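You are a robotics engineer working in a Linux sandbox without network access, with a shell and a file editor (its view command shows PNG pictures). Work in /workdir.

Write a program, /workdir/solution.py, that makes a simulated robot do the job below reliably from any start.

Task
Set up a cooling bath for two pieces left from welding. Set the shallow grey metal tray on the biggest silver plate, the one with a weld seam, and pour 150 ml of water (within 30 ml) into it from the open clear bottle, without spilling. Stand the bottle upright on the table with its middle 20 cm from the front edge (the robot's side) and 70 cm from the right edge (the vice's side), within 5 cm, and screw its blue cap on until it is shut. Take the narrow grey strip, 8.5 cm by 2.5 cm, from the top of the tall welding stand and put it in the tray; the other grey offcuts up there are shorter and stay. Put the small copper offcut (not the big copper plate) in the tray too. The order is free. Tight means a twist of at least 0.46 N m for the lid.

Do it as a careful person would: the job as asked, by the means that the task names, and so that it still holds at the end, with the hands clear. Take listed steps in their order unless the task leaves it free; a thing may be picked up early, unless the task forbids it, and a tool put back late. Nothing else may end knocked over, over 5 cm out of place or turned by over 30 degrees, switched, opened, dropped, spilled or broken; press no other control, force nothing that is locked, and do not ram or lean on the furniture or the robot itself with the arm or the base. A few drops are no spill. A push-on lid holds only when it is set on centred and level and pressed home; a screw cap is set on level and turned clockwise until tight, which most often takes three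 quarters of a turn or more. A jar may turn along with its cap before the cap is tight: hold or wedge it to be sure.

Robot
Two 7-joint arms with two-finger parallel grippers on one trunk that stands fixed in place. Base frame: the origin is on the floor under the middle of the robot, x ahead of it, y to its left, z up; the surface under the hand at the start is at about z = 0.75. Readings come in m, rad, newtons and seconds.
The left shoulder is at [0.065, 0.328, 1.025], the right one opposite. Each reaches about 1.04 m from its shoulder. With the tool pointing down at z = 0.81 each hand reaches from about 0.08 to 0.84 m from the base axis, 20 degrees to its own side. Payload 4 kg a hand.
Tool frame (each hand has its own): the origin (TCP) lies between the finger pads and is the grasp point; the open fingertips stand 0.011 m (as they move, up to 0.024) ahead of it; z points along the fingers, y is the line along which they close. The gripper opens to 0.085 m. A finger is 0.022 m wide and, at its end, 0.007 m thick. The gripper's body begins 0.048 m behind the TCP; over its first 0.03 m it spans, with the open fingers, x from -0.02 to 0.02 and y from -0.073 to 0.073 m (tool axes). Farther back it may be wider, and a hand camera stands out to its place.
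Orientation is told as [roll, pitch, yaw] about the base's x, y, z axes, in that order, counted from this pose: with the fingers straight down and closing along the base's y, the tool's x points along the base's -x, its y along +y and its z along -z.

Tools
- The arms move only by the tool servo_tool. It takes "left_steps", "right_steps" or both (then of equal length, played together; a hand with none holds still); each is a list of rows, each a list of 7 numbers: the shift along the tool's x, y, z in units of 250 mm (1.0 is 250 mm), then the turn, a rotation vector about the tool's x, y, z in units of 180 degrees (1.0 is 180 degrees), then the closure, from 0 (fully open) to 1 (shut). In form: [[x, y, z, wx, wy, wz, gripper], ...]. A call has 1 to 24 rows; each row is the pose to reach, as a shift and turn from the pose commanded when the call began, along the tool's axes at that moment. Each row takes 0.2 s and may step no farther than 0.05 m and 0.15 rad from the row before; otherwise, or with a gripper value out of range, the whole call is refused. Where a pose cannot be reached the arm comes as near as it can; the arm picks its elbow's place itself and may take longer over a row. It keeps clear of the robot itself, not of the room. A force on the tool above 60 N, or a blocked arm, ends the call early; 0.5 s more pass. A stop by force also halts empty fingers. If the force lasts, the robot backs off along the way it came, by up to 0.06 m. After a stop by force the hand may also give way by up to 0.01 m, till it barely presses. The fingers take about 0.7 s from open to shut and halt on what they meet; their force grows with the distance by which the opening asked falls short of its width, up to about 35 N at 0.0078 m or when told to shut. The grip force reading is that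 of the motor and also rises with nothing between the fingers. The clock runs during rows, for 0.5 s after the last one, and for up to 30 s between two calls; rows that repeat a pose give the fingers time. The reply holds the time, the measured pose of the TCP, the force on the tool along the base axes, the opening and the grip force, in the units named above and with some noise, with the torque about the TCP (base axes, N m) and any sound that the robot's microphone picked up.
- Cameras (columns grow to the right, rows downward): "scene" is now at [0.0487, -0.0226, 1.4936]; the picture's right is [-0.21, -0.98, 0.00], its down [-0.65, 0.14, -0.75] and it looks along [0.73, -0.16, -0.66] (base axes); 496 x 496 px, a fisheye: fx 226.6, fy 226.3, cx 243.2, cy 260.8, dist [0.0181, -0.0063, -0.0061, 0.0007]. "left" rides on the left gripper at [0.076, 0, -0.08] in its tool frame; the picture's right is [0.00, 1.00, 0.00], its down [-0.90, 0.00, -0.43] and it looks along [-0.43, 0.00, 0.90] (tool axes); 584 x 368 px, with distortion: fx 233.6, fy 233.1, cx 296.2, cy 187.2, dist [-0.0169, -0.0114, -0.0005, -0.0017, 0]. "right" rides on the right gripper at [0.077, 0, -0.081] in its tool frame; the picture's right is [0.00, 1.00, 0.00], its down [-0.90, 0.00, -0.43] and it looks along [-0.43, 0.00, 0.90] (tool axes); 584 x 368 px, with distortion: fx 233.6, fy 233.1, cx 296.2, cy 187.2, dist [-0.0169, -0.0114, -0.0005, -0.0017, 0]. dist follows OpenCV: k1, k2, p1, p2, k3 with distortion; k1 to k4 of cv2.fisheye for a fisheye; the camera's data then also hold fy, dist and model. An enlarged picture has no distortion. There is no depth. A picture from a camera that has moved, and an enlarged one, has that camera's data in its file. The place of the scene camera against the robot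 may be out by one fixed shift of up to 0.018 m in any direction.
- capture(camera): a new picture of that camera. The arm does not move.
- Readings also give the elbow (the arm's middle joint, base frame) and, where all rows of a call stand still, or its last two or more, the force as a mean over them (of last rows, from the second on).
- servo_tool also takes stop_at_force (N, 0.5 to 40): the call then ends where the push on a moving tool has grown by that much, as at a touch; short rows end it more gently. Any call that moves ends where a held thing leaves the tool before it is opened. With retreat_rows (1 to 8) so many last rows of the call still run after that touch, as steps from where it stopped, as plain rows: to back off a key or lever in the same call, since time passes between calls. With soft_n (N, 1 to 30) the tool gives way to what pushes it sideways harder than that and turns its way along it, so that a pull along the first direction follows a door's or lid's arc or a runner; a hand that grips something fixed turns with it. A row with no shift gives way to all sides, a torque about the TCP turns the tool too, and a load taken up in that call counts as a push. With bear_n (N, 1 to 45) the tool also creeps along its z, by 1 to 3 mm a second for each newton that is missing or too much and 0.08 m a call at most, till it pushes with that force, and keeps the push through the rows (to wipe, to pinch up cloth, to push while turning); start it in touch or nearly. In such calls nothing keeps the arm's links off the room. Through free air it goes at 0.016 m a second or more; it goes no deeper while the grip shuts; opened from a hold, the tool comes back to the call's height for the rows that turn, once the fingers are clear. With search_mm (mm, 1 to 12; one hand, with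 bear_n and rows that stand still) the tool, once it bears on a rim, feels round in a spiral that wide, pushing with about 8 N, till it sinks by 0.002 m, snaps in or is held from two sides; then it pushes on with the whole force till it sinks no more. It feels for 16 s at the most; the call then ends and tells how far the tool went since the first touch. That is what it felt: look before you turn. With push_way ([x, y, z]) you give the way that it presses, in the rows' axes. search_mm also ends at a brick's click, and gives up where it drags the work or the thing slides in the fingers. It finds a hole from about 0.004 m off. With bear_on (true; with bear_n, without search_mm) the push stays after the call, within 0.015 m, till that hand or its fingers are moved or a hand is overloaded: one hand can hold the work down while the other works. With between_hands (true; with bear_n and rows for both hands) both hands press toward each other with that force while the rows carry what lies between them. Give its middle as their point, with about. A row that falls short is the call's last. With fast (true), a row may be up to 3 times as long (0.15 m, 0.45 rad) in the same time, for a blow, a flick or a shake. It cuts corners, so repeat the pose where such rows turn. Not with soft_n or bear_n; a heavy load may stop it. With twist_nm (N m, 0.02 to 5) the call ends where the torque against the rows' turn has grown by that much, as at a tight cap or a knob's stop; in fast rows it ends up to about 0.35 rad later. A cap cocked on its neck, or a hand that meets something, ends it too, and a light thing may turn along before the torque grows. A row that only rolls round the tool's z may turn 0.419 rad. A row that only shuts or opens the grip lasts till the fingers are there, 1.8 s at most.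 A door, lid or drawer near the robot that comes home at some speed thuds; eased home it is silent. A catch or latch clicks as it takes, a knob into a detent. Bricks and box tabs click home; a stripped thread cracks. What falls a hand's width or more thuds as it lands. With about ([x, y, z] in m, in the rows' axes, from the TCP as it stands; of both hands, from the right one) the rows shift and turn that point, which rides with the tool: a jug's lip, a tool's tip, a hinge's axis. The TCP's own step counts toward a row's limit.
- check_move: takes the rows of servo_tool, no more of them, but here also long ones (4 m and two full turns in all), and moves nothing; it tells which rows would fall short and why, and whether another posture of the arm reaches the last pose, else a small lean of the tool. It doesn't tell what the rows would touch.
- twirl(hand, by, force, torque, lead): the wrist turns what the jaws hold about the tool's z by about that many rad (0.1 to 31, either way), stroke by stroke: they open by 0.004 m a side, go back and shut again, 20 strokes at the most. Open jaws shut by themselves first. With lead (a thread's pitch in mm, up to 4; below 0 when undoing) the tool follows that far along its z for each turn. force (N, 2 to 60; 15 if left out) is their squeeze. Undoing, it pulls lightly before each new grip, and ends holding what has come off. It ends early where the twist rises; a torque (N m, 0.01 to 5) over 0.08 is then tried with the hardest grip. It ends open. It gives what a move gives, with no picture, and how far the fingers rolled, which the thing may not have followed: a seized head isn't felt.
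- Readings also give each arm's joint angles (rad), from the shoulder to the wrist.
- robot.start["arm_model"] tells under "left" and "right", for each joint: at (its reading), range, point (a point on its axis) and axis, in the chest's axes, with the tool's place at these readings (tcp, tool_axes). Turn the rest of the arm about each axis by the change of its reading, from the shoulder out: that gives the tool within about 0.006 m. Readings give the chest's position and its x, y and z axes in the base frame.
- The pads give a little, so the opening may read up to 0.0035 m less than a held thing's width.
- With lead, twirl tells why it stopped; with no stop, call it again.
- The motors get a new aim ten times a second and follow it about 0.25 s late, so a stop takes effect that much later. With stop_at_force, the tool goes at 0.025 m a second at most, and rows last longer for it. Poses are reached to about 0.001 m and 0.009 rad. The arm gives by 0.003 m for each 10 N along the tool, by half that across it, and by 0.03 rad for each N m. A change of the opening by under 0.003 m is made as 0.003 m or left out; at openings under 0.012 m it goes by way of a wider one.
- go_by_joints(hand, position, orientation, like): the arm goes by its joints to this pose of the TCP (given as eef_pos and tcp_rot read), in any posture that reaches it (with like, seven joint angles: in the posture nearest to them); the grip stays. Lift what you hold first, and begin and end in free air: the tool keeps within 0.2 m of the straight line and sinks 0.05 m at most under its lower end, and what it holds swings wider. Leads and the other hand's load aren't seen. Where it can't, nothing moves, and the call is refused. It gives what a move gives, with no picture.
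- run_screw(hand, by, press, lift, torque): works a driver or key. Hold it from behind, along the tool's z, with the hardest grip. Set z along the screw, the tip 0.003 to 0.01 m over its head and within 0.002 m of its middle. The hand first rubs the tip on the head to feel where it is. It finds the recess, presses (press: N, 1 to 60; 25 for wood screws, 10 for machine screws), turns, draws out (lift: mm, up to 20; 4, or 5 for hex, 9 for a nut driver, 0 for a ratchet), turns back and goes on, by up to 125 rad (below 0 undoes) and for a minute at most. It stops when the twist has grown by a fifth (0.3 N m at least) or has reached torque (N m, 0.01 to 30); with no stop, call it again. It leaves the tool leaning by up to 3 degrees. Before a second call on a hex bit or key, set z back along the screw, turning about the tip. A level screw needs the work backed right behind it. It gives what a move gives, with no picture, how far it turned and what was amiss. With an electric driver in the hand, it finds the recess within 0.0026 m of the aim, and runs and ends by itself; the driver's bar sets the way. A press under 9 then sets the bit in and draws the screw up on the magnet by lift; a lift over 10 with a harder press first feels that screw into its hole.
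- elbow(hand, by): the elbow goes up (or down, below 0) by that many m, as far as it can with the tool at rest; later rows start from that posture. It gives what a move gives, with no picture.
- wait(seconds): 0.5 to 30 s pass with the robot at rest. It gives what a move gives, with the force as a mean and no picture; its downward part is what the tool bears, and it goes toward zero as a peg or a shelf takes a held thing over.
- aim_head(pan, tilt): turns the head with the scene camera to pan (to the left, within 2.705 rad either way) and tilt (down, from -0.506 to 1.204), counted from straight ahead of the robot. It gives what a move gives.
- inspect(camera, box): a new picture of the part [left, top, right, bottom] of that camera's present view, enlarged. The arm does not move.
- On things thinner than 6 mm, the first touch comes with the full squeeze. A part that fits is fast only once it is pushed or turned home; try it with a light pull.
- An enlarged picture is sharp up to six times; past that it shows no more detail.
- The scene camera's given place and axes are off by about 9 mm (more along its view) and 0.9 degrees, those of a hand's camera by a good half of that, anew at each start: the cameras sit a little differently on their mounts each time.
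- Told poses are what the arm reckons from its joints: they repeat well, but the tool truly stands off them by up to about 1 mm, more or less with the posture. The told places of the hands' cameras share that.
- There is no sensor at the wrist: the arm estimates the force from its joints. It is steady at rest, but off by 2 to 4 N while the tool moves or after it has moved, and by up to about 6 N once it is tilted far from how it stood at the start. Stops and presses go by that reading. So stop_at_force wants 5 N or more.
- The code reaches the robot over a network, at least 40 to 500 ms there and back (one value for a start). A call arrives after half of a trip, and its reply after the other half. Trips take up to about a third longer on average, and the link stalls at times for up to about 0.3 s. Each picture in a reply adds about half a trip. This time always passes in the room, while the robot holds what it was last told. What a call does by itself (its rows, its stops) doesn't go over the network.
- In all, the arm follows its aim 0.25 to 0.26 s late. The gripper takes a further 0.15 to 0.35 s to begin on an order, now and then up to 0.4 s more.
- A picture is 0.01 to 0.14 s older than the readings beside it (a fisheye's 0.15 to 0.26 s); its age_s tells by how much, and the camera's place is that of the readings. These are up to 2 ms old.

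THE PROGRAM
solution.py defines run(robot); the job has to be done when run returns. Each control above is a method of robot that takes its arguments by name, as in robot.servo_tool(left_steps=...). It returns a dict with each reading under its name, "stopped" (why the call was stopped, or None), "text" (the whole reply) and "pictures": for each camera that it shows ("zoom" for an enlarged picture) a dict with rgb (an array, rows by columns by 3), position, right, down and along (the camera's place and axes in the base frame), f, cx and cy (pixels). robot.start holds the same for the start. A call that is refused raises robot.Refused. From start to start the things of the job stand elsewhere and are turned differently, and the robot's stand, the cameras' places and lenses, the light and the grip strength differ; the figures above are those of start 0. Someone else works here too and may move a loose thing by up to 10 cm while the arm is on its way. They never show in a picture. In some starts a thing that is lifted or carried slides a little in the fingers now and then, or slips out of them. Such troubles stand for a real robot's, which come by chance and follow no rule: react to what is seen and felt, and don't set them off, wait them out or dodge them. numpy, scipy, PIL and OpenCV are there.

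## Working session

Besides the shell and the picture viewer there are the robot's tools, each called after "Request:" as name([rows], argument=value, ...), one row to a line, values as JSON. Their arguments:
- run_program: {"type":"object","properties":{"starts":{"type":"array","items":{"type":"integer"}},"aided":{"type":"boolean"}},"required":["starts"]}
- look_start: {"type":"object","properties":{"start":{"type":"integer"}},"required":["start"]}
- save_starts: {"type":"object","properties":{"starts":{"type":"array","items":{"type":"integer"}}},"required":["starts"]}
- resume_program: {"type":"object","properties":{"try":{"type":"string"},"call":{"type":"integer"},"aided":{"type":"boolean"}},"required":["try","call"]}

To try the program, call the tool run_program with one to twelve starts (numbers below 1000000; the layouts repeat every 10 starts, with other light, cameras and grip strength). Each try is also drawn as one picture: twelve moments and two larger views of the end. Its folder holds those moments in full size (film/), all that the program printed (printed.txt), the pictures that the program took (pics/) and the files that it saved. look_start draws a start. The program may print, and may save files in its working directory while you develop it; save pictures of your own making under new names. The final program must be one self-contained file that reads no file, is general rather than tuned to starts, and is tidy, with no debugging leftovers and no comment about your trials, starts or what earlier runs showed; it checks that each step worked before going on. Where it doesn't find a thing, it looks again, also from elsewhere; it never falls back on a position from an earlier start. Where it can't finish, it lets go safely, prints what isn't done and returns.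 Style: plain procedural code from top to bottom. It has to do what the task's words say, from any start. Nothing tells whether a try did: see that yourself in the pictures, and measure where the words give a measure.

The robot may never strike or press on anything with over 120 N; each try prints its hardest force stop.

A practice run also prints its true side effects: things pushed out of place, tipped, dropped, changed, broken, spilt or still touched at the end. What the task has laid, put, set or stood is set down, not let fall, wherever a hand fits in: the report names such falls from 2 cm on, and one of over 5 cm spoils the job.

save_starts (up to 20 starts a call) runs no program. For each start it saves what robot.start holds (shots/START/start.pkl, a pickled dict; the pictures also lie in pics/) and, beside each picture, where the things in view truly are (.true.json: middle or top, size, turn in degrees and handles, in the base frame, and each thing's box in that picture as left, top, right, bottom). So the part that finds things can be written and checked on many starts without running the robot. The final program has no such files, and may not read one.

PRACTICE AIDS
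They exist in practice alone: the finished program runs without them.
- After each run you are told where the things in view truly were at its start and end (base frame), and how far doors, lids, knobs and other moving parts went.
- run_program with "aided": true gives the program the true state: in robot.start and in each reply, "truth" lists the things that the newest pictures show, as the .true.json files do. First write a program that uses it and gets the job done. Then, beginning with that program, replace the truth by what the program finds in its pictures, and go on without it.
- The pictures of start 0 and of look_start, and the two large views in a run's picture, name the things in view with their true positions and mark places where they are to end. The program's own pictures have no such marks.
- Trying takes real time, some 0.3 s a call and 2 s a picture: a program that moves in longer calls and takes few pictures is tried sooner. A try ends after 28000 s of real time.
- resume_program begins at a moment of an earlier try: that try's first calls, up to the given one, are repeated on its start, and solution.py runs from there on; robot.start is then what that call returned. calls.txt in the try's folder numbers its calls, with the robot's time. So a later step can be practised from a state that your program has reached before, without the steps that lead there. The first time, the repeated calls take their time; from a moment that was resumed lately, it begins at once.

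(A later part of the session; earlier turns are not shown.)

```bash
cd /workdir; cat src/a_head* src/b_motion*
```

```text
"""Sets up a cooling bath on a welding table with a two-armed robot.

The strip and the copper offcut go into the tray, the tray goes onto the welded plate, 150 ml
of water are poured in, and the bottle is stood at its place and capped.

Lengths are in metres in the robot's base frame, angles in degrees and volumes in millilitres.
A "way" is a tool pose [x, y, z, yaw, lean]: the fingers lean from straight down towards the
heading yaw, and the hand camera rides on that side. A "spot" is a thing's [x, y, z, yaw], with
z the height of what it lies on and yaw the heading of its long side.
"""
import cv2
import numpy as np
from scipy import ndimage
from scipy.optimize import least_squares
from scipy.spatial.transform import Rotation

UP = np.array([0.0, 0.0, 1.0])
FINGERS_DOWN = np.diag([-1.0, 1.0, -1.0])
HANDS = ('left', 'right')

# The job.
WATER_ML = 150.0
BOTTLE_FROM_CORNER = np.array([0.20, 0.70])
CAP_TORQUE = 0.7

# The furniture and the things: length, width and height.
TABLE = 0.75
STAND_TOP = 1.16
HOLE_PITCH = 0.1055
SIZE = {'tray': (0.16, 0.13, 0.03), 'plate': (0.16, 0.11, 0.006), 'strip': (0.085, 0.026, 0.002),
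        'copper': (0.06, 0.026, 0.004), 'cap': (0.038, 0.038, 0.016), 'ring': (0.037, 0.037, 0.003),
        'rim': (0.1576, 0.1276, 0.0295)}
TRAY_WALL = 0.003
PIECES = ('strip', 'copper')
BOTTLE_RADIUS, BOTTLE_BORE, BOTTLE_HEIGHT = 0.04, 0.0385, 0.218
RING_HEIGHT, CAP_SEAT, BEVEL = 0.2012, 0.209, 0.0009
LEAST_FIT = {'tray': 0.45, 'plate': 0.73, 'strip': 0.68, 'copper': 0.72, 'cap': 0.35, 'bottle': 0.3}

# Parts of the table to keep out of: x and y ranges from its front right corner, and height.
KEEP_OUT = {'stand': ((0.345, 1.5), (1.165, 1.35), 0.44), 'jig': ((0.05, 0.30), (1.28, 1.56), 0.08),
            'tools': ((0.32, 1.5), (0.0, 0.545), 0.05), 'back': ((0.57, 1.5), (0.0, 1.2), 0.05)}

# The robot.
FULL_OPENING = 0.085
UPPER_ARM, FOREARM, WRIST_TO_TCP = 0.421, 0.314, 0.309
SHOULDER = {'left': np.array([0.06, 0.33, 1.025]), 'right': np.array([0.06, -0.33, 1.025])}
MIDDLE_YAW = {'left': -35.0, 'right': 30.0}
PARK = {'left': np.array([0.36, 0.40, 1.14, 0.0, 0.0]), 'right': np.array([0.38, -0.50, 1.10, 0.0, 0.0])}
OVER_ALL = TABLE + BOTTLE_HEIGHT + 0.075
TURNING_LEVEL = np.array([[0.42, -0.02, 1.10, -44.0, 0.0], [0.50, -0.10, 1.08, -44.0, 81.0], [0.42, -0.12, 1.08, -90.0, 81.0]])

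# Handling the bottle: the grips' heights over its foot, their lean, and its gap to the table when carried.
POURING_GRIP, CAPPING_GRIP, GRIP_LEAN = 0.118, 0.095, 81.0
CARRY_GAP = 0.028
# Its bore holds this much per metre of level; held level, it keeps this level, and that much less per degree beyond.
ML_PER_METRE = 1e6 * np.pi * BOTTLE_BORE ** 2
LEVEL_KEPT, LEVEL_PER_DEGREE = 0.058, 0.0054

state = {}  # the robot, its latest readings, its cameras and what its hands hold
world = {}  # where each thing was last seen


# ---------------------------------------------------------------- moving the arms

def call(tool, **arguments):
    """Uses one of the robot's controls and keeps its readings."""
    reply = getattr(state['robot'], tool)(**arguments)
    state['now'].update(reply)
    return reply


def wrap(angle, period, middle=0.0):
    return (angle - middle + period / 2) % period - period / 2 + middle


def heading(yaw):
    return np.array([np.cos(np.radians(yaw)), np.sin(np.radians(yaw)), 0.0])


def apart(a, b):
    """The level distance between two places."""
    return float(np.hypot(a[0] - b[0], a[1] - b[1]))


def raised(way, by):
    return way + np.array([0.0, 0.0, by, 0.0, 0.0])


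def tool_axes(ways):
    """The tool's axes, as columns, for one way or many."""
    yaw, lean = np.radians(ways[..., 3]), np.radians(ways[..., 4])
    x = np.stack([np.cos(yaw) * np.cos(lean), np.sin(yaw) * np.cos(lean), np.sin(lean)], -1)
    y = np.stack([np.sin(yaw), -np.cos(yaw), 0 * yaw], -1)
    return np.stack([x, y, np.cross(x, y)], -1)


def pose(hand):
    turn = Rotation.from_euler('xyz', state['now'][hand + '_tcp_rot'])
    return np.array(state['now'][hand + '_eef_pos']), turn.as_matrix() @ FINGERS_DOWN


def present_way(hand):
    position, axes = pose(hand)
    yaw = np.degrees(np.arctan2(axes[0, 1], -axes[1, 1]))
    lean = np.degrees(np.arctan2(axes[2, 0], -axes[2, 2]))
    return np.r_[position, wrap(yaw, 360, MIDDLE_YAW[hand]), lean]


def other_hand(hand):
    return 'left' if hand == 'right' else 'right'


def opening(hand):
    return state['now'][hand + '_grip_width']


def tip_reach(width):
    """How far the fingertips, which close on an arc, stand ahead of the TCP."""
    return np.sqrt(0.057 ** 2 - (width / 2 - 0.005) ** 2) - 0.032


def set_grip(hand, width):
    """Opens or shuts the fingers and tells the opening that they came to."""
    state['closure'][hand] = float(np.clip(1 - width / FULL_OPENING, 0, 1))
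    call('servo_tool', **{hand + '_steps': [[0, 0, 0, 0, 0, 0, state['closure'][hand]]]})
    return opening(hand)


def follow(hand, poses, **options):
    """Plays (position, axes) pairs as rows. Tells why the arm was stopped, or None."""
    position, axes = pose(hand)
    for first in range(0, len(poses), 24):
        part = poses[first:first + 24]
        rows = [[*(axes.T @ (p - position) / 0.25).tolist(),
                 *(Rotation.from_matrix(axes.T @ a).as_rotvec() / np.pi).tolist(),
                 state['closure'][hand]] for p, a in part]
        stopped = call('servo_tool', **{hand + '_steps': rows}, **options)['stopped']
        if stopped:
            return stopped
        position, axes = part[-1]
    return None


def spaced(ways, step, turn, ease=0):
    """Ways along a polyline, at most step and turn apart, starting and ending slowly over ease rows."""
    ways = np.array(ways)
    change = np.diff(ways, axis=0)
    rows = np.maximum(np.linalg.norm(change[:, :3], axis=1) / step, np.hypot(*change[:, 3:].T) / turn)
    marks = np.r_[0, np.cumsum(rows + 1e-9)]
    count = int(np.ceil(marks[-1])) + ease
    speed = np.minimum(np.minimum(np.arange(1, count + 1), np.arange(count, 0, -1)), ease + 1)
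    along = np.cumsum(speed) / speed.sum() * marks[-1]
    return np.stack([np.interp(along, marks, column) for column in ways.T], -1)


def glide(hand, *ways, step=0.04, turn=7.0, ease=0, **options):
    """Moves in straight lines through the ways. Tells why the arm was stopped, or None."""
    samples = spaced([present_way(hand), *ways], step, turn, ease)
    return follow(hand, list(zip(samples[:, :3], tool_axes(samples))), **options)


def touch_down(hand, way):
    """Feels down to the way and slightly past it. Tells how far above it the touch came, or None."""
    for force in (6, 9):
        stopped = glide(hand, raised(way, -0.015), step=0.002, stop_at_force=force)
        if not stopped:
            return None
        above = pose(hand)[0][2] - way[2]
        if above < 0.002:
            break
    return above


def lift_elbow(hand):
    """Raises the elbow when it has sagged well below its highest place."""
    highest = arm_joints(hand, present_way(hand)[None])[0][0, 2]
    sag = highest - state['now'][hand + '_elbow'][2]
    if sag > 0.06:
        call('elbow', hand=hand, by=float(sag))


# ---------------------------------------------------------------- keeping clear

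def hand_balls(width):
    """Balls [x, y, z, radius] in the tool frame that cover the gripper, its camera and the wrist."""
    balls = [[0.074, 0, -0.092, 0.026], [0.045, 0, -0.10, 0.02]]
    balls += [[0, 0, z, 0.046] for z in (-0.10, -0.14, -0.18, -0.22, -0.26, -0.31)]
    for side in (-1, 1):
        balls += [[0, side * (width / 2 + 0.003), tip_reach(width) - 0.008, 0.011],
                  [0, side * (width / 2 + 0.006), -0.012, 0.014],
                  [0, side * (width / 2 + 0.014), -0.035, 0.017],
                  [0, side * (width / 4 + 0.033), -0.062, 0.022],
                  [0.05, side * 0.022, -0.17, 0.03]]
    return np.array(balls)


def arm_joints(hand, ways):
    """The elbow at its highest, the wrist, and how much reach is to spare, for each way."""
    along = tool_axes(ways)[:, :, 2]
    wrist = ways[:, :3] - WRIST_TO_TCP * along
    span = np.linalg.norm(wrist - SHOULDER[hand], axis=1, keepdims=True)
    out = (wrist - SHOULDER[hand]) / span
    upward = UP - out * out[:, 2:]
    upward /= np.linalg.norm(upward, axis=1, keepdims=True)
    cosine = np.clip((UPPER_ARM ** 2 + span ** 2 - FOREARM ** 2) / (2 * UPPER_ARM * span), -1, 1)
    elbow = SHOULDER[hand] + UPPER_ARM * (cosine * out + np.sqrt(1 - cosine ** 2) * upward)
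    bend = np.arccos(np.clip(np.sum((wrist - elbow) * along, axis=1) / FOREARM, -1, 1))
    bearing = np.degrees(np.arctan2(out[:, 1], out[:, 0]))
    spare = np.min([0.725 - span[:, 0], span[:, 0] - 0.25, 0.2 * (1.98 - bend),
                    0.001 * (165 - np.abs(ways[:, 3] - bearing))], axis=0)
    return elbow, wrist, spare


def robot_balls(hand):
    """Balls in the base frame that cover one arm as it stands, with what it holds."""
    position, axes = pose(hand)
    balls = np.vstack([hand_balls(opening(hand)), state['load'][hand]])
    balls[:, :3] = position + balls[:, :3] @ axes.T
    elbow, wrist = np.array(state['now'][hand + '_elbow']), position - WRIST_TO_TCP * axes[:, 2]
    links = np.vstack([np.linspace(SHOULDER[hand], elbow, 9), np.linspace(elbow, wrist, 7)])
    return np.vstack([balls, np.c_[links, np.full(len(links), 0.055)]])


def thing_balls(name, spot):
    """Balls in the base frame that cover the bottle or the outline of a flat thing."""
    if name == 'bottle':
        heights = [0.025, 0.05, 0.08, 0.11, 0.14, 0.17, 0.2]
        return np.c_[spot[:3] + np.outer(heights, UP), [0.042] * 5 + [0.035, 0.022]]
    length, width, height = SIZE[name]
    radius = min(max(height, width) / 2, 0.016)
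    u, v = np.meshgrid(np.linspace(-1, 1, 5) * (length / 2 - 0.7 * radius),
                       np.linspace(-1, 1, 5 if name == 'tray' else 1) * (width / 2 - 0.7 * radius) * (name == 'tray'))
    middles = spot[:3] + np.outer(u, heading(spot[3])) + np.outer(v, heading(spot[3] + 90)) + UP * height / 2
    return np.c_[middles, np.full(len(middles), radius)]


def in_tool_frame(balls, position, axes):
    return np.c_[(balls[:, :3] - position) @ axes, balls[:, 3]]


def on_table(from_front, from_right):
    """The place on the table at these distances from its front and right edges."""
    table = world['table']
    return table[:3] + from_front * heading(table[3]) + from_right * heading(table[3] + 90)


def obstacles(ignore):
    """Upright boxes (middle, yaw, half length, half width, corner radius, top) to stay out of."""
    boxes = []
    for name, (xs, ys, height) in KEEP_OUT.items():
        if name not in ignore:
            middle = on_table(np.mean(xs), np.mean(ys))[:2]
            boxes.append((middle, world['table'][3], np.ptp(xs) / 2, np.ptp(ys) / 2, 0.0, TABLE + height))
    for name in ('tray', 'cap', 'copper', 'strip', 'plate'):
        if name in world and name not in ignore and world[name][2] < TABLE + 0.05:
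            spot, (length, width, height) = world[name], SIZE[name]
            boxes.append((spot[:2], spot[3], length / 2, width / 2, 0.0, spot[2] + height))
    if 'bottle' in world and 'bottle' not in ignore:
        boxes.append((world['bottle'][:2], 0.0, 0.0, 0.0, BOTTLE_RADIUS, TABLE + 0.18))
        boxes.append((world['bottle'][:2], 0.0, 0.0, 0.0, 0.025, TABLE + BOTTLE_HEIGHT + 0.008))
    return boxes


def clearance(hand, ways, balls, ignore=()):
    """For each way, the least of: the gap to obstacles, that to the other arm, and the spare reach."""
    ways = np.atleast_2d(ways)
    elbow, wrist, spare = arm_joints(hand, ways)
    forearm = np.stack([elbow + (wrist - elbow) * share for share in (0, 0.25, 0.5, 0.75)], 1)
    points = ways[:, None, :3] + np.einsum('nij,mj->nmi', tool_axes(ways), balls[:, :3])
    points, radii = np.concatenate([points, forearm], 1), np.r_[balls[:, 3], [0.05] * 4]
    gap = spare + 0.01 * (spare > 0)
    for middle, yaw, half_length, half_width, rounding, top in obstacles(ignore):
        offset = points[..., :2] - middle
        outside = np.hypot(np.maximum(np.abs(offset @ heading(yaw)[:2]) - half_length, 0),
                           np.maximum(np.abs(offset @ heading(yaw + 90)[:2]) - half_width, 0)) - rounding
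        over = points[..., 2] - top
        distance = np.hypot(np.maximum(outside, 0), np.maximum(over, 0)) + np.minimum(np.maximum(outside, over), 0)
        low = top < TABLE + 0.06
        gap = np.minimum(gap, (distance - radii).min(1) * (3 if low else 1))
    if 'arm' not in ignore:
        other = robot_balls(other_hand(hand))
        distance = np.linalg.norm(points[:, :, None] - other[:, :3], axis=-1) - other[:, 3]
        gap = np.minimum(gap, (distance.min(2) - radii).min(1) - 0.01)
    return gap


def plan_route(hand, start, goal, levels, balls, ignore=()):
    """Ways from start to goal that cross at the first of the levels where there is room, and their cost."""
    generator = np.random.default_rng(0)
    for rank, level in enumerate(levels):
        lifted, over = raised(start, max(level - start[2], 0)), raised(goal, max(level - goal[2], 0))
        best, best_cost = None, np.inf
        for trial in range(240):
            shares = np.sort(generator.uniform(0.1, 0.9, min(trial, 1 + trial % 2)))
            vias = lifted + np.outer(shares, over - lifted)
            vias[:, :2] += generator.normal(0, 0.11, (len(shares), 2))
            vias[:, 0] = np.maximum(vias[:, 0], world['table'][0] + 0.07)
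            if trial % 3 == 2:
                vias[:, 2] = max(lifted[2], over[2])
            ways = [start, lifted, *vias, over, goal]
            samples = spaced(ways, 0.02, 10.0)
            if 0.01 * len(samples) >= best_cost:
                continue
            gap = clearance(hand, samples, balls, ignore)
            cost = 0.01 * len(samples) + np.sum(np.maximum(1 - gap / 0.04, 0) ** 2) * 0.2
            if gap.min() > 0 and cost < best_cost:
                best, best_cost = ways[1:], cost
        if best is not None:
            return best, best_cost + 5 * rank
    return None, np.inf


def travel(hand, goal, ignore=()):
    """Takes an empty hand to the goal, over everything that stands on the table."""
    balls = hand_balls(opening(hand))
    for _ in range(3):
        start = present_way(hand)
        direct = spaced([start, goal], 0.02, 10.0)
        if apart(start, goal) < 0.06 and clearance(hand, direct, balls, ignore).min() > 0:
            ways = [goal]
        else:
            start = back_out(hand, balls, ignore)
            ways = plan_route(hand, start, goal, [OVER_ALL, STAND_TOP + 0.11], balls, ignore)[0]
        if ways is None:
            raise RuntimeError('the %s hand has no free way' % hand)
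        stopped = glide(hand, *ways)
        lift_elbow(hand)
        if not stopped and np.linalg.norm(pose(hand)[0] - goal[:3]) < 0.01:
            return
    raise RuntimeError('the %s hand did not get where it was sent' % hand)


def back_out(hand, balls, ignore):
    """Rises straight up while the hand stands too close to something to plan from there."""
    for _ in range(6):
        if clearance(hand, present_way(hand), balls, ignore)[0] > 0:
            break
        glide(hand, raised(present_way(hand), 0.04), step=0.02)
    return present_way(hand)


def unfold(hand):
    """Brings an arm into the posture with the elbow up and every joint far from its limits, and parks it."""
    place = np.array([0.33, SHOULDER[hand][1], STAND_TOP + 0.12 * (hand == 'left')])
    position, axes = pose(hand)
    follow(hand, [(p, axes) for p in np.linspace(position, place, 7)[1:]])
    call('go_by_joints', hand=hand, position=place.tolist(), orientation=[0.0, 0.0, float(np.pi)],
         like=[0.0, 0.0, 0.0, 1.5, 0.0, 1.6, 0.0])
    glide(hand, PARK[hand])


def is_level(hand):
    return present_way(hand)[4] > 60


def park(hand):
    """Takes an empty hand out of the way, pointing down, and unfolds its arm if that has wound itself up."""
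    if is_level(hand):
        travel(hand, TURNING_LEVEL[2])
        glide(hand, TURNING_LEVEL[1], TURNING_LEVEL[0])
        lift_elbow(hand)
    if np.abs(present_way(hand) - PARK[hand])[:3].max() > 0.02:
        travel(hand, PARK[hand])
        if abs(state['now'][hand + '_joint angles'][0]) > 1.1:
            unfold(hand)


def turn_level():
    """Turns the left hand level, high over the table, with its elbow up."""
    if not is_level('left'):
        park('left')
        travel('left', TURNING_LEVEL[0])
        for way in TURNING_LEVEL[1:]:
            glide('left', way)
            lift_elbow('left')


# ---------------------------------------------------------------- gripping and carrying

def yaws_for(hand, yaw):
    """The headings within the wrist's range that equal yaw but for half turns."""
    options = wrap(yaw, 180, MIDDLE_YAW[hand]) + 180 * np.arange(-1, 2)
    return [float(option) for option in options if abs(option - MIDDLE_YAW[hand]) < 170]


def pinch_way(point, yaw, lean, width):
    """The way at which the lowest corner of the fingertips is at the point."""
    axes = tool_axes(np.array([0, 0, 0, yaw, lean], float))
    return np.r_[point - axes[:, 2] * tip_reach(width) + axes[:, 0] * 0.011 * (lean > 0), yaw, lean]


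def viewpoint(way):
    """A way above a grip from which the hand camera sees past the fingers."""
    return way + np.r_[0.075 * UP - 0.02 * heading(way[3]), 0, 0]


def approach_gap(hand, way, width, ignore):
    """The clearance on the way down to a grip."""
    top = raised(viewpoint(way), max(OVER_ALL - viewpoint(way)[2], 0))
    column = np.vstack([top, spaced([top, viewpoint(way), raised(way, 0.02), way], 0.02, 10)])
    return clearance(hand, column, hand_balls(width), ignore).min()


def take_hold(hand, name):
    """Notes that the hand now carries the thing."""
    state['held'][hand] = name
    state['load'][hand] = in_tool_frame(thing_balls(name, world[name]), *pose(hand))


def let_go(hand, width):
    set_grip(hand, width)
    state['held'][hand], state['load'][hand] = None, np.zeros((0, 4))


def withdraw(hand, width):
    """Opens the fingers and rises from a grip to its viewpoint."""
    let_go(hand, width)
    glide(hand, raised(present_way(hand), 0.04), viewpoint(present_way(hand)), step=0.02)


def still_holds(hand, width):
    return opening(hand) > width - max(0.3 * width, 0.0012)


def loaded_balls(hand):
    return np.vstack([hand_balls(opening(hand)), state['load'][hand]])


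def loaded_route(hand, goal, levels, ignore):
    ways = plan_route(hand, present_way(hand), goal, levels, loaded_balls(hand), ignore)[0]
    if ways is None:
        raise RuntimeError('the %s hand has no free way with the %s' % (hand, state['held'][hand]))
    return ways


def carry(hand, goal, levels, width, ignore, step=0.02):
    """Takes the hand with its load to the goal. Tells whether the load is still in it."""
    for _ in range(3):
        if not still_holds(hand, width):
            return False
        glide(hand, *loaded_route(hand, goal, levels, ignore), step=step, turn=5.0, ease=3)
        if np.linalg.norm(pose(hand)[0] - goal[:3]) < 0.01:
            return still_holds(hand, width)
    raise RuntimeError('the %s hand was held up with the %s' % (hand, state['held'][hand]))


def room_at(place, ignore=()):
    """The level gap between a place and the nearest thing or the table's front edge."""
    gaps = [(place[:3] - on_table(0, 0)) @ heading(world['table'][3])]
    for middle, yaw, half_length, half_width, rounding, _ in obstacles(ignore):
        offset = place[:2] - middle
        gaps.append(np.hypot(max(abs(offset @ heading(yaw)[:2]) - half_length, 0),
                             max(abs(offset @ heading(yaw + 90)[:2]) - half_width, 0)) - rounding)
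    return min(gaps)
```

```bash
cd /workdir; cat src/c_camera.py src/d_find.py
```

```text
# ---------------------------------------------------------------- pictures

def as_view(camera, picture):
    """A picture with its camera's data and with the balls that may hide things in it."""
    view = {key: picture[key] for key in ('rgb', 'f', 'cx', 'cy', 'fy', 'dist', 'model') if key in picture}
    axes = np.column_stack([picture['right'], picture['down'], picture['along']])
    view.update(camera=camera, position=np.array(picture['position']), axes=Rotation.from_matrix(axes).as_matrix(),
                robot=np.vstack([robot_balls(hand) for hand in HANDS]))
    if 'dist' in view:
        state['plain view'][camera] = (view, pose(camera) if camera in HANDS else None)
    return view


def look(camera):
    return as_view(camera, call('capture', camera=camera)['pictures'][camera])


def zoom(camera, point, radius):
    """An enlarged view of what lies within radius of the point."""
    view, then = state['plain view'][camera]
    if camera in HANDS:
        position, axes = pose(camera)
        turn = axes @ then[1].T
        view = dict(view, position=position + turn @ (view['position'] - then[0]), axes=turn @ view['axes'])
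    size = np.array(view['rgb'].shape[1::-1])
    rim = project(view, point[:3] + radius * np.vstack([np.eye(3), -np.eye(3)]))
    low, high = np.clip(rim.min(0), 0, size), np.clip(rim.max(0), 0, size)
    half = size / 2 * np.clip(((high - low) / size).max(), 1 / 6, 1)
    middle = np.clip((low + high) / 2, half, size - half)
    box = [int(round(v)) for v in (*(middle - half), *(middle + half))]
    return as_view(camera, call('inspect', camera=camera, box=box)['pictures']['zoom'])


def true_camera(view, fix=None):
    """The camera's place and axes with the correction for its mount."""
    fix = state['mount fix'][view['camera']] if fix is None else fix
    return view['position'] + view['axes'] @ fix[:3], view['axes'] @ Rotation.from_rotvec(fix[3:]).as_matrix()


def through_lens(view, x, y):
    """Where directions (x, y, 1) in the camera's axes land in the picture."""
    if view.get('model') == 'fisheye':
        k, r = view['dist'], np.hypot(x, y) + 1e-12
        t = np.arctan(r)
        scale = t * (1 + k[0] * t ** 2 + k[1] * t ** 4 + k[2] * t ** 6 + k[3] * t ** 8) / r
        x, y = x * scale, y * scale
    elif 'dist' in view:
        k, r2 = view['dist'], np.minimum(x * x + y * y, 3.0)
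        scale = 1 + k[0] * r2 + k[1] * r2 ** 2 + k[4] * r2 ** 3
        x, y = (x * scale + 2 * k[2] * x * y + k[3] * (r2 + 2 * x * x),
                y * scale + 2 * k[3] * x * y + k[2] * (r2 + 2 * y * y))
    return np.stack([view['f'] * x + view['cx'], view.get('fy', view['f']) * y + view['cy']], -1)


def project(view, points, fix=None):
    position, axes = true_camera(view, fix)
    local = (points - position) @ axes
    depth = np.maximum(local[..., 2], 0.05 * np.linalg.norm(local, axis=-1))
    return through_lens(view, local[..., 0] / depth, local[..., 1] / depth)


def onto_level(view, pixels, z):
    """The points at height z that the pixels show."""
    xy = (pixels - [view['cx'], view['cy']]) / view['f']
    for _ in range(25):
        xy = xy + (pixels - through_lens(view, xy[..., 0], xy[..., 1])) / view['f']
    position, axes = true_camera(view)
    rays = np.concatenate([xy, np.ones_like(xy[..., :1])], -1) @ axes.T
    return position + rays * (z - position[2]) / np.minimum(rays[..., 2:], -1e-6)


def sample(view, points):
    """The colours that a sheet of points has in the view, and which of them lie in the picture."""
    pixels = project(view, points).astype(np.float32)
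    image = view['rgb'].astype(np.float32)
    shrink = np.median(np.linalg.norm(np.diff(pixels[::8], axis=1), axis=-1))
    if shrink > 1.3:
        image = cv2.GaussianBlur(image, (0, 0), min(0.4 * shrink, 4.0))
    inside = np.all((pixels > 2) & (pixels < np.array(image.shape[1::-1]) - 3), axis=-1)
    return cv2.remap(image, pixels, None, cv2.INTER_CUBIC, borderMode=cv2.BORDER_REPLICATE), inside


def hidden(view, points, balls):
    """Which of the points lie behind one of the balls."""
    position = true_camera(view)[0]
    rays = points - position
    length = np.linalg.norm(rays, axis=-1, keepdims=True)
    offsets = balls[:, :3] - position
    keep = np.linalg.norm(offsets, axis=1) > balls[:, 3] + 0.015
    offsets, radii = offsets[keep], balls[keep, 3]
    along = (rays / length) @ offsets.T
    miss = np.sum(offsets ** 2, axis=1) - along ** 2
    return np.any((miss < radii ** 2) & (along > 0) & (along < length), axis=-1)


def level_sheet(middle, half, step, yaw=0.0):
    """A level grid of points round the middle; columns run along the heading yaw."""
    u, v = (np.arange(-round(h / step), round(h / step) + 1) * step for h in half)
    return middle[:3] + u[None, :, None] * heading(yaw) + v[:, None, None] * heading(yaw + 90)


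def from_above(view, sheet, covers=()):
    """The view's colours on a level sheet, and where neither the robot nor the balls of the covers hide it."""
    image, inside = sample(view, sheet)
    covered = hidden(view, sheet[::4, ::4], np.vstack([view['robot'], *covers])).astype(np.uint8)
    covered = cv2.resize(cv2.dilate(covered, np.ones((2, 2), np.uint8)), inside.shape[::-1])
    return image, inside & (covered == 0)


# ---------------------------------------------------------------- the table and the cameras

def blurred(image, sigma):
    return cv2.GaussianBlur(image, (0, 0), sigma)


def brightness(image):
    return np.log(np.maximum(image.mean(-1), 0) + 8)


def peaks(score, spacing, least):
    """Rows and columns of the local maxima that reach the least score, best first."""
    found = np.argwhere((score == ndimage.maximum_filter(score, spacing)) & (score >= least))
    return found[np.argsort(-score[tuple(found.T)])]


def holes_in(view):
    """The pixels at which the view shows the table's dark round holes."""
    sheet = level_sheet(np.array([0.52, -0.2, TABLE]), (0.4, 0.84), 0.002)
    image, free = from_above(view, sheet)
    grey = blurred(brightness(image), 1.0)
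    rim = np.zeros((17, 17), np.uint8)
    cv2.circle(rim, (8, 8), 7, 1)
    depth = cv2.erode(grey, rim) - blurred(grey, 1.5)
    rays = sheet - view['position']
    detail = view['f'] * -rays[..., 2] / np.sum(rays ** 2, axis=-1)
    usable = cv2.erode((free & (detail > 280)).astype(np.uint8), np.ones((19, 19), np.uint8), borderValue=0)
    middles = []
    for row, column in peaks(depth * usable, 15, 0.3):
        patch = np.s_[row - 7:row + 8, column - 7:column + 8]
        dark = np.clip(np.median(grey[patch]) - grey[patch] - 0.15, 0, 0.3)
        if 20 < dark.sum() / 0.3 < 110:
            middles.append(np.average(sheet[patch], axis=(0, 1), weights=dark))
    return project(view, np.reshape(middles, (-1, 3)))


def grid_phase(points, yaw):
    """Where a square grid of holes with this heading lies among the points, and how well it fits them."""
    waves = np.exp(2j * np.pi / HOLE_PITCH * points @ np.array([heading(yaw), heading(yaw + 90)]).T).mean(0)
    return np.angle(waves) * HOLE_PITCH / (2 * np.pi), np.abs(waves).sum()


def holes_at(cells, grid):
    """The holes at these cells of a grid that is given as [offset, offset, pitch, pitch, yaw]."""
    return TABLE * UP + (cells * grid[2:4] + grid[:2]) @ np.array([heading(grid[4]), heading(grid[4] + 90)])


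def match_holes(view, pixels, grid, rough):
    """The grid's cells that the pixels show, and those pixels. A rough match allows for a shifted camera."""
    found = onto_level(view, pixels, TABLE)
    along = found @ np.array([heading(grid[4]), heading(grid[4] + 90)]).T - grid[:2]
    if rough and len(found):
        along -= wrap(grid_phase(found, grid[4])[0] - grid[:2], HOLE_PITCH)
    cells = np.round(along / grid[2:4])
    good = np.linalg.norm(along - cells * grid[2:4], axis=1) < (0.018 if rough else 0.004)
    return cells[good], pixels[good]


def calibrate(views):
    """Corrects the cameras' mounts until all views agree on the grid of holes. Returns the holes and their heading."""
    pixels = [holes_in(view) for view in views]
    by_hands = np.vstack([onto_level(view, seen, TABLE) for view, seen in zip(views, pixels) if view['camera'] in HANDS])
    if len(by_hands) < 40:
        raise RuntimeError('the table is not to be seen')
    yaw = max(np.arange(-15, 15, 0.25), key=lambda angle: grid_phase(by_hands, angle)[1])
    spread = np.repeat([0.005, 0.008, 0.005, 0.008, 0.015, 0.015], 3)

    def misfit(unknowns):
        state['mount fix'].update(zip((*HANDS, 'scene'), unknowns[:18].reshape(3, 6)))
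        errors = [(project(view, holes_at(cells, unknowns[18:])) - seen).ravel() * 500 / view['f']
                  for view, (cells, seen) in zip(views, matches)]
        return np.concatenate([*errors, 0.7 * unknowns[:18] / spread])

    unknowns = np.r_[np.zeros(18), grid_phase(by_hands, yaw)[0], HOLE_PITCH, HOLE_PITCH, yaw]
    for rough in (True, False):
        matches = [match_holes(view, seen, unknowns[18:], rough) for view, seen in zip(views, pixels)]
        unknowns = least_squares(misfit, unknowns, loss='soft_l1', x_scale=np.r_[spread, 0.005, 0.005, 0.001, 0.001, 0.5]).x
    return holes_at(np.vstack([cells for cells, _ in matches]), unknowns[18:]), unknowns[22]


def table_corner(holes, yaw):
    """The spot of the table's front right corner, half a pitch beyond its first row and column of holes."""
    corner = np.array([0.0, 0.0, TABLE])
    for direction in (heading(yaw), heading(yaw + 90)):
        lines, counts = np.unique(np.round(holes @ direction, 4), return_counts=True)
        corner += (lines[counts >= 3].min() - HOLE_PITCH / 2) * direction
    return np.r_[corner, yaw]


# ---------------------------------------------------------------- finding flat things

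def redness(image):
    return (image[..., 0] - image[..., 2]) / (np.maximum(image.sum(-1), 0) + 30)


def slopes_on(view, sheet, step, covers):
    """The view's gradients of brightness and redness on a sheet, together under 1 in length, and its free pixels."""
    image, free = from_above(view, sheet, covers)
    middle = sheet[sheet.shape[0] // 2, sheet.shape[1] // 2]
    sigma = max(0.8, 0.5 * np.linalg.norm(middle - view['position']) / view['f'] / step)
    layers = [blurred(layer, sigma) for layer in (brightness(image), 4 * redness(image))]
    slopes = np.dstack([np.gradient(layer, axis=axis) for axis in (1, 0) for layer in layers]) * sigma
    return slopes / np.sqrt(np.sum(slopes ** 2, axis=-1, keepdims=True) + 0.02 ** 2), free


def edge_field(name, view, sheet, step):
    """Two gradients along x, the same two along y, and where they count.

    A tray's wall shows as a dark band between its rim and its foot. Its field holds the gradient
    of that band, paired with the direction away from the camera, which tells the gradient's sign.
    """
    covers = [thing_balls(other, world[other]) for other in ('bottle', 'tray')[:1 + (name == 'plate')] if other in world]
    if name == 'tray':
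        away = sheet - true_camera(view)[0]
        away = away[..., :2] / -away[..., 2:]
        (rim, free), (foot, _) = (slopes_on(view, sheet - drop * UP, step, covers) for drop in (0.003, SIZE['tray'][2] + 0.004))
        slopes = (rim - foot) / 2
        slopes[..., 1::2] = away
    else:
        slopes, free = slopes_on(view, sheet, step, covers)
    return np.dstack([slopes * free[..., None], free]).astype(np.float32)


def side_strengths(name, fields, turn, shape, lengths):
    """How well each pixel of the turned fields lies amid a straight edge: one along the rows, one along the columns."""
    cos, sin = np.float32(turn[:, 0])
    sums, weights = np.zeros((2, 2, *shape), np.float32)
    for field in fields:
        field = cv2.warpAffine(field, turn, shape[::-1], flags=cv2.INTER_LINEAR | cv2.WARP_INVERSE_MAP)
        by_x, by_y, free = field[..., :2], field[..., 2:4], field[..., 4]
        for side, (across, box) in enumerate(((cos * by_y - sin * by_x, (lengths[0], 1)), (cos * by_x + sin * by_y, (1, lengths[1])))):
            if name == 'tray':
                facing = np.clip(across[..., 1] / 0.2, -1, 1)
                sums[side] += np.maximum(cv2.blur(across[..., 0] * facing, box), 0)
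                weights[side] += cv2.blur(np.abs(facing), box)
                continue
            mean = cv2.blur(across, box)
            if name == 'rim':
                sums[side] += np.maximum(np.roll(mean[..., 0], 1, side) - np.roll(mean[..., 0], -1, side), 0) / 2 + 0.15 * cv2.blur(free, box)
            else:
                sums[side] += np.hypot(mean[..., 0], mean[..., 1])
            weights[side] += cv2.blur(free, box)
    return (sums + 0.03) / (weights + 0.1)


def match_outline(name, views, middle, reach, step, yaws):
    """The spots within reach of the middle at which the thing's outline fits the views, as rows [spot, score], best first."""
    length, width, height = SIZE[name]
    sheet = level_sheet(middle[:3] + height * UP, np.array(reach) + np.hypot(length, width) / 2, step)
    fields = [field for field in (edge_field(name, view, sheet, step) for view in views) if field[..., 4].mean() > 0.1]
    found = [np.r_[middle[:4], 0]]
    for yaw in yaws:
        axes = np.array([heading(yaw)[:2], heading(yaw + 90)[:2]])
        size = 2 * np.ceil((np.abs(axes) @ reach + np.array([length, width]) / 2) / step + 1).astype(int) + 1
        turn = np.c_[axes.T, (np.array(sheet.shape[1::-1]) - 1) / 2 - axes.T @ (size - 1) / 2]
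        lengths = [int(0.45 * side / step) * 2 + 1 for side in (length, width)]
        score = np.ones(size[::-1], np.float32)
        for strength, shift in zip(side_strengths(name, fields, turn, tuple(size[::-1]), lengths),
                                   ([0, width / 2 / step], [length / 2 / step, 0])):
            for sign in (-1, 1):
                score *= cv2.warpAffine(strength, np.c_[np.eye(2), sign * np.array(shift)], tuple(size))
        for row, column in peaks(score, 9, 0.2 ** 4)[:12]:
            offset = (np.array([column, row]) - (size - 1) / 2) * step @ axes
            if np.all(np.abs(offset) <= reach):
                found.append(np.r_[middle[:2] + offset, middle[2], yaw, score[row, column] ** 0.25])
    return np.array(sorted(found, key=lambda row: -row[4]))


def lies_over(place, name, margin=0.0):
    """Whether the place is over a flat thing, at least the margin inside its outline."""
    offset, (length, width, _) = place[:3] - world[name][:3], SIZE[name]
    return bool(abs(offset @ heading(world[name][3])) < length / 2 - margin
                and abs(offset @ heading(world[name][3] + 90)) < width / 2 - margin)


def on_stand(spot):
    return bool(spot[2] > TABLE + 0.1)


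def level_under(name, place):
    """The height of what a thing at this place lies on."""
    level = TABLE
    for below, rise in (('plate', SIZE['plate'][2]), ('tray', TRAY_WALL)):
        if below in world and name not in (below, 'plate') and lies_over(place, below):
            level = max(level, world[below][2] + rise)
    return level


def tint(name, views, spot):
    """How much redder a thing's middle is than each view as a whole."""
    sheet = level_sheet(spot[:3] + SIZE[name][2] * UP, np.array(SIZE[name][:2]) * 0.35, 0.002, spot[3])
    seen = [(from_above(view, sheet), view['rgb'][::8, ::8].astype(float)) for view in views]
    return np.median(np.concatenate([redness(image[free]) - np.median(redness(whole)) for (image, free), whole in seen] + [[0]]))


def could_be(name, views, spot):
    """Tells the pieces from their like: copper by its colour, a fallen strip by not having lain there before."""
    if name == 'strip' and not on_stand(spot):
        before = match_outline(name, state['first views'], spot, (0.006, 0.006), 0.0015, spot[3] + np.array([-4, 0, 4]))
        if before[0, 4] > 0.55:
            return False
    return name not in PIECES or (tint(name, views, spot) > 0.065) == (name == 'copper')


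def find_flat(name, views, middle, reach):
    """Spots for the tray, the plate or a piece within reach of the middle, and how well they fit."""
    step, turn = (0.0015, 4) if name in PIECES else (0.003, 3)
    rows = match_outline(name, views, middle, reach, step, np.arange(0, 180, turn))
    options = []
    for _ in range(10):
        if len(rows) == 0 or len(options) == 4:
            break
        spot, rough = rows[0, :4], rows[0, 4]
        rows = rows[[apart(row, spot) > 0.015 for row in rows]]
        spot[2] = middle[2] if on_stand(middle) else level_under(name, spot)
        fine = match_outline('rim' if name == 'tray' else name, views, spot, (3 * step, 3 * step), step / 3,
                             spot[3] + np.linspace(-turn, turn, 9))[0]
        if could_be(name, views, fine[:4]):
            options.append((fine[:4], (rough + fine[4]) / 2))
    return options


# ---------------------------------------------------------------- finding round blue things

def blueness(image, view):
    return (image[..., 2] - image[..., 0]) / np.float32(3 * np.median(view['rgb'][::8, ::8]) + 30)


def silhouette(view, name, middle):
    """Points on the outline that the cap or the ring has in the view, and the outward directions there in the picture."""
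    circle, (width, _, height) = np.array([heading(yaw) for yaw in range(0, 360, 4)]), SIZE[name]
    points = middle + np.vstack([circle * (width / 2 - inward) + side * UP * (height / 2 - BEVEL + inward)
                                 for side in (-1, 1) for inward in (0, BEVEL)])
    outward = circle[::2, :2]
    return points[np.argmax(outward @ project(view, points).T, axis=1)], outward


def fit_round(name, views, middle):
    """Shifts the cap or the ring level until its outline fits the views. Returns its middle and how well it fits."""
    for reach, step in ((0.0075, 0.0015), (0.0018, 0.0003)):
        shifts = level_sheet(np.zeros(3), (reach, reach), step).reshape(-1, 3)
        total, count = np.zeros(len(shifts)), 15
        for view in views:
            points, outward = silhouette(view, name, middle)
            pixels = project(view, points)
            keep = np.all((pixels > 0) & (pixels < view['rgb'].shape[1::-1]), axis=1) & ~hidden(view, points, view['robot'])
            if keep.sum() < 12:
                continue
            ray = middle - view['position']
            scale = view['f'] / np.linalg.norm(ray)
            hollow = name == 'ring' and abs(ray[2]) > 0.5 * np.linalg.norm(ray)
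            gap = max(1.0, 0.8 * step * scale)
            blue = blurred(blueness(view['rgb'].astype(np.float32), view), 0.6 * gap)
            pixels = project(view, points[keep] + shifts[:, None])
            inner, outer, hole = (ndimage.map_coordinates(blue, (pixels + out * outward[keep]).T[::-1], order=1, mode='nearest')
                                  for out in (-gap, gap, -gap - 0.007 * scale))
            total += np.tanh((inner - (np.maximum(outer, hole) if hollow else outer)) / (0.05 if hollow else 0.1)).sum(0)
            count += keep.sum()
        middle = middle + shifts[np.argmax(total)]
    return middle, total.max() / count


def find_round(name, views, middle, reach):
    """Spots for the cap, or for the bottle by the blue ring round its neck or by its cap, and how well they fit."""
    part = 'ring' if name == 'bottle' and not state['capped'] else 'cap'
    rise = RING_HEIGHT if part == 'ring' else SIZE['cap'][2] / 2 + CAP_SEAT * (name == 'bottle')
    sheet = level_sheet(middle[:3] + rise * UP, np.array(reach) + 0.03, 0.002)
    distance = np.linalg.norm(level_sheet(np.zeros(3), (0.036, 0.036), 0.002), axis=-1)
    blue, plain = (distance < 0.014, np.abs(distance - 0.032) < 0.003) if part == 'cap' else (
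        np.abs(distance - 0.017) < 0.0015, (distance < 0.01) | (np.abs(distance - 0.025) < 0.002))
    kernel = (blue / blue.sum() - plain / plain.sum()).astype(np.float32)
    total, weight = np.zeros(sheet.shape[:2]), 0.2
    for view in views:
        image, free = from_above(view, sheet)
        rays = view['position'] - sheet
        free = (cv2.blur(free.astype(np.float32), (19, 19)) > 0.6) & (rays[..., 2] > 0.35 * np.linalg.norm(rays, axis=-1))
        total, weight = total + cv2.filter2D(blueness(image, view), -1, kernel) * free, weight + free
    options = []
    for place in [middle, *(sheet[row, column] for row, column in peaks(total / weight, 15, 0.02)[:4])]:
        place = np.r_[place[:2], rise + (level_under(name, place) if name == 'cap' else TABLE)]
        place, fit = fit_round(part, views, place)
        options.append((np.r_[place - rise * UP, 0.0], fit))
    return options


def find(name, views, near=None):
    """A thing's spot on the near half of the table, or within a hand's width of the spot near. None if it is not seen."""
    middle, reach = (np.r_[on_table(0.27, 0.8), 0], (0.27, 0.52)) if near is None else (near, (0.125, 0.125))
    options = (find_round if name in ('cap', 'bottle') else find_flat)(name, views, middle, reach)
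    spot, fit = max(options, key=lambda option: option[1], default=(None, 0))
    return spot if fit > LEAST_FIT[name] else None


# ---------------------------------------------------------------- the bottle in the hand

def find_ring_edge_on(view, middle, axis):
    """The middle of the ring, which shows from the side as a thin blue band near this place, or None."""
    eye, radius, step = true_camera(view)[0], SIZE['ring'][0] / 2, 0.00025
    side = np.cross(middle - eye, axis)
    distance = np.linalg.norm(side)
    side /= distance
    sheet = middle + step * (np.arange(-220, 60)[:, None, None] * axis + np.arange(-120, 121)[:, None] * side)
    image, inside = sample(view, sheet)
    blue = blurred(-redness(image), 1.5)
    band = (blue - np.maximum(np.roll(blue, 18, 0), np.roll(blue, -18, 0))) * inside
    strength = ndimage.uniform_filter1d(np.median(band[:, 80:161], axis=1), 9)
    row = 20 + strength[20:-30].argmax()
    present = np.sign(band[row - 6:row + 30].max(0) - 0.35 * strength[row])
    left, right = (np.cumsum(present[120::way]).argmax() for way in (-1, 1))
    far = radius / np.sin(np.arctan2((left + right + 1) * step / 2, distance))
    if strength[row] < 0.04 or abs(far - distance) > 0.02:
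        return None
    front = eye + (sheet[row, 120 + (right - left) // 2] - eye) * (far - radius) / distance
    return front + radius * np.cross(axis, side)


def water_line(view, foot, axis, levels):
    """How much the bottle's far wall shows one thin, unbroken and about level line at each of the levels."""
    bearing = np.degrees(np.arctan2(*(foot + 0.1 * axis - view['position'])[1::-1]))
    out = np.array([heading(bearing + angle) for angle in range(-40, 41)])
    out *= BOTTLE_BORE / np.sqrt(1 - (out @ axis) ** 2)[:, None]
    image, inside = sample(view, foot + levels[:, None, None] * axis + out)
    ridge = np.abs(ndimage.gaussian_filter(brightness(image), (1.5, 2.0), order=(2, 0))) * inside
    ridge = ndimage.uniform_filter1d(ridge, 5, axis=0)
    ridge /= ridge + 4 * np.median(ridge[inside])
    rows, columns = np.indices(ridge.shape)
    slanted = [ndimage.map_coordinates(ridge, [rows + slope * (columns - 40), columns], order=1)
               for slope in np.linspace(-0.25, 0.25, 21)]
    return np.percentile(slanted, 30, axis=2).max(0)
```

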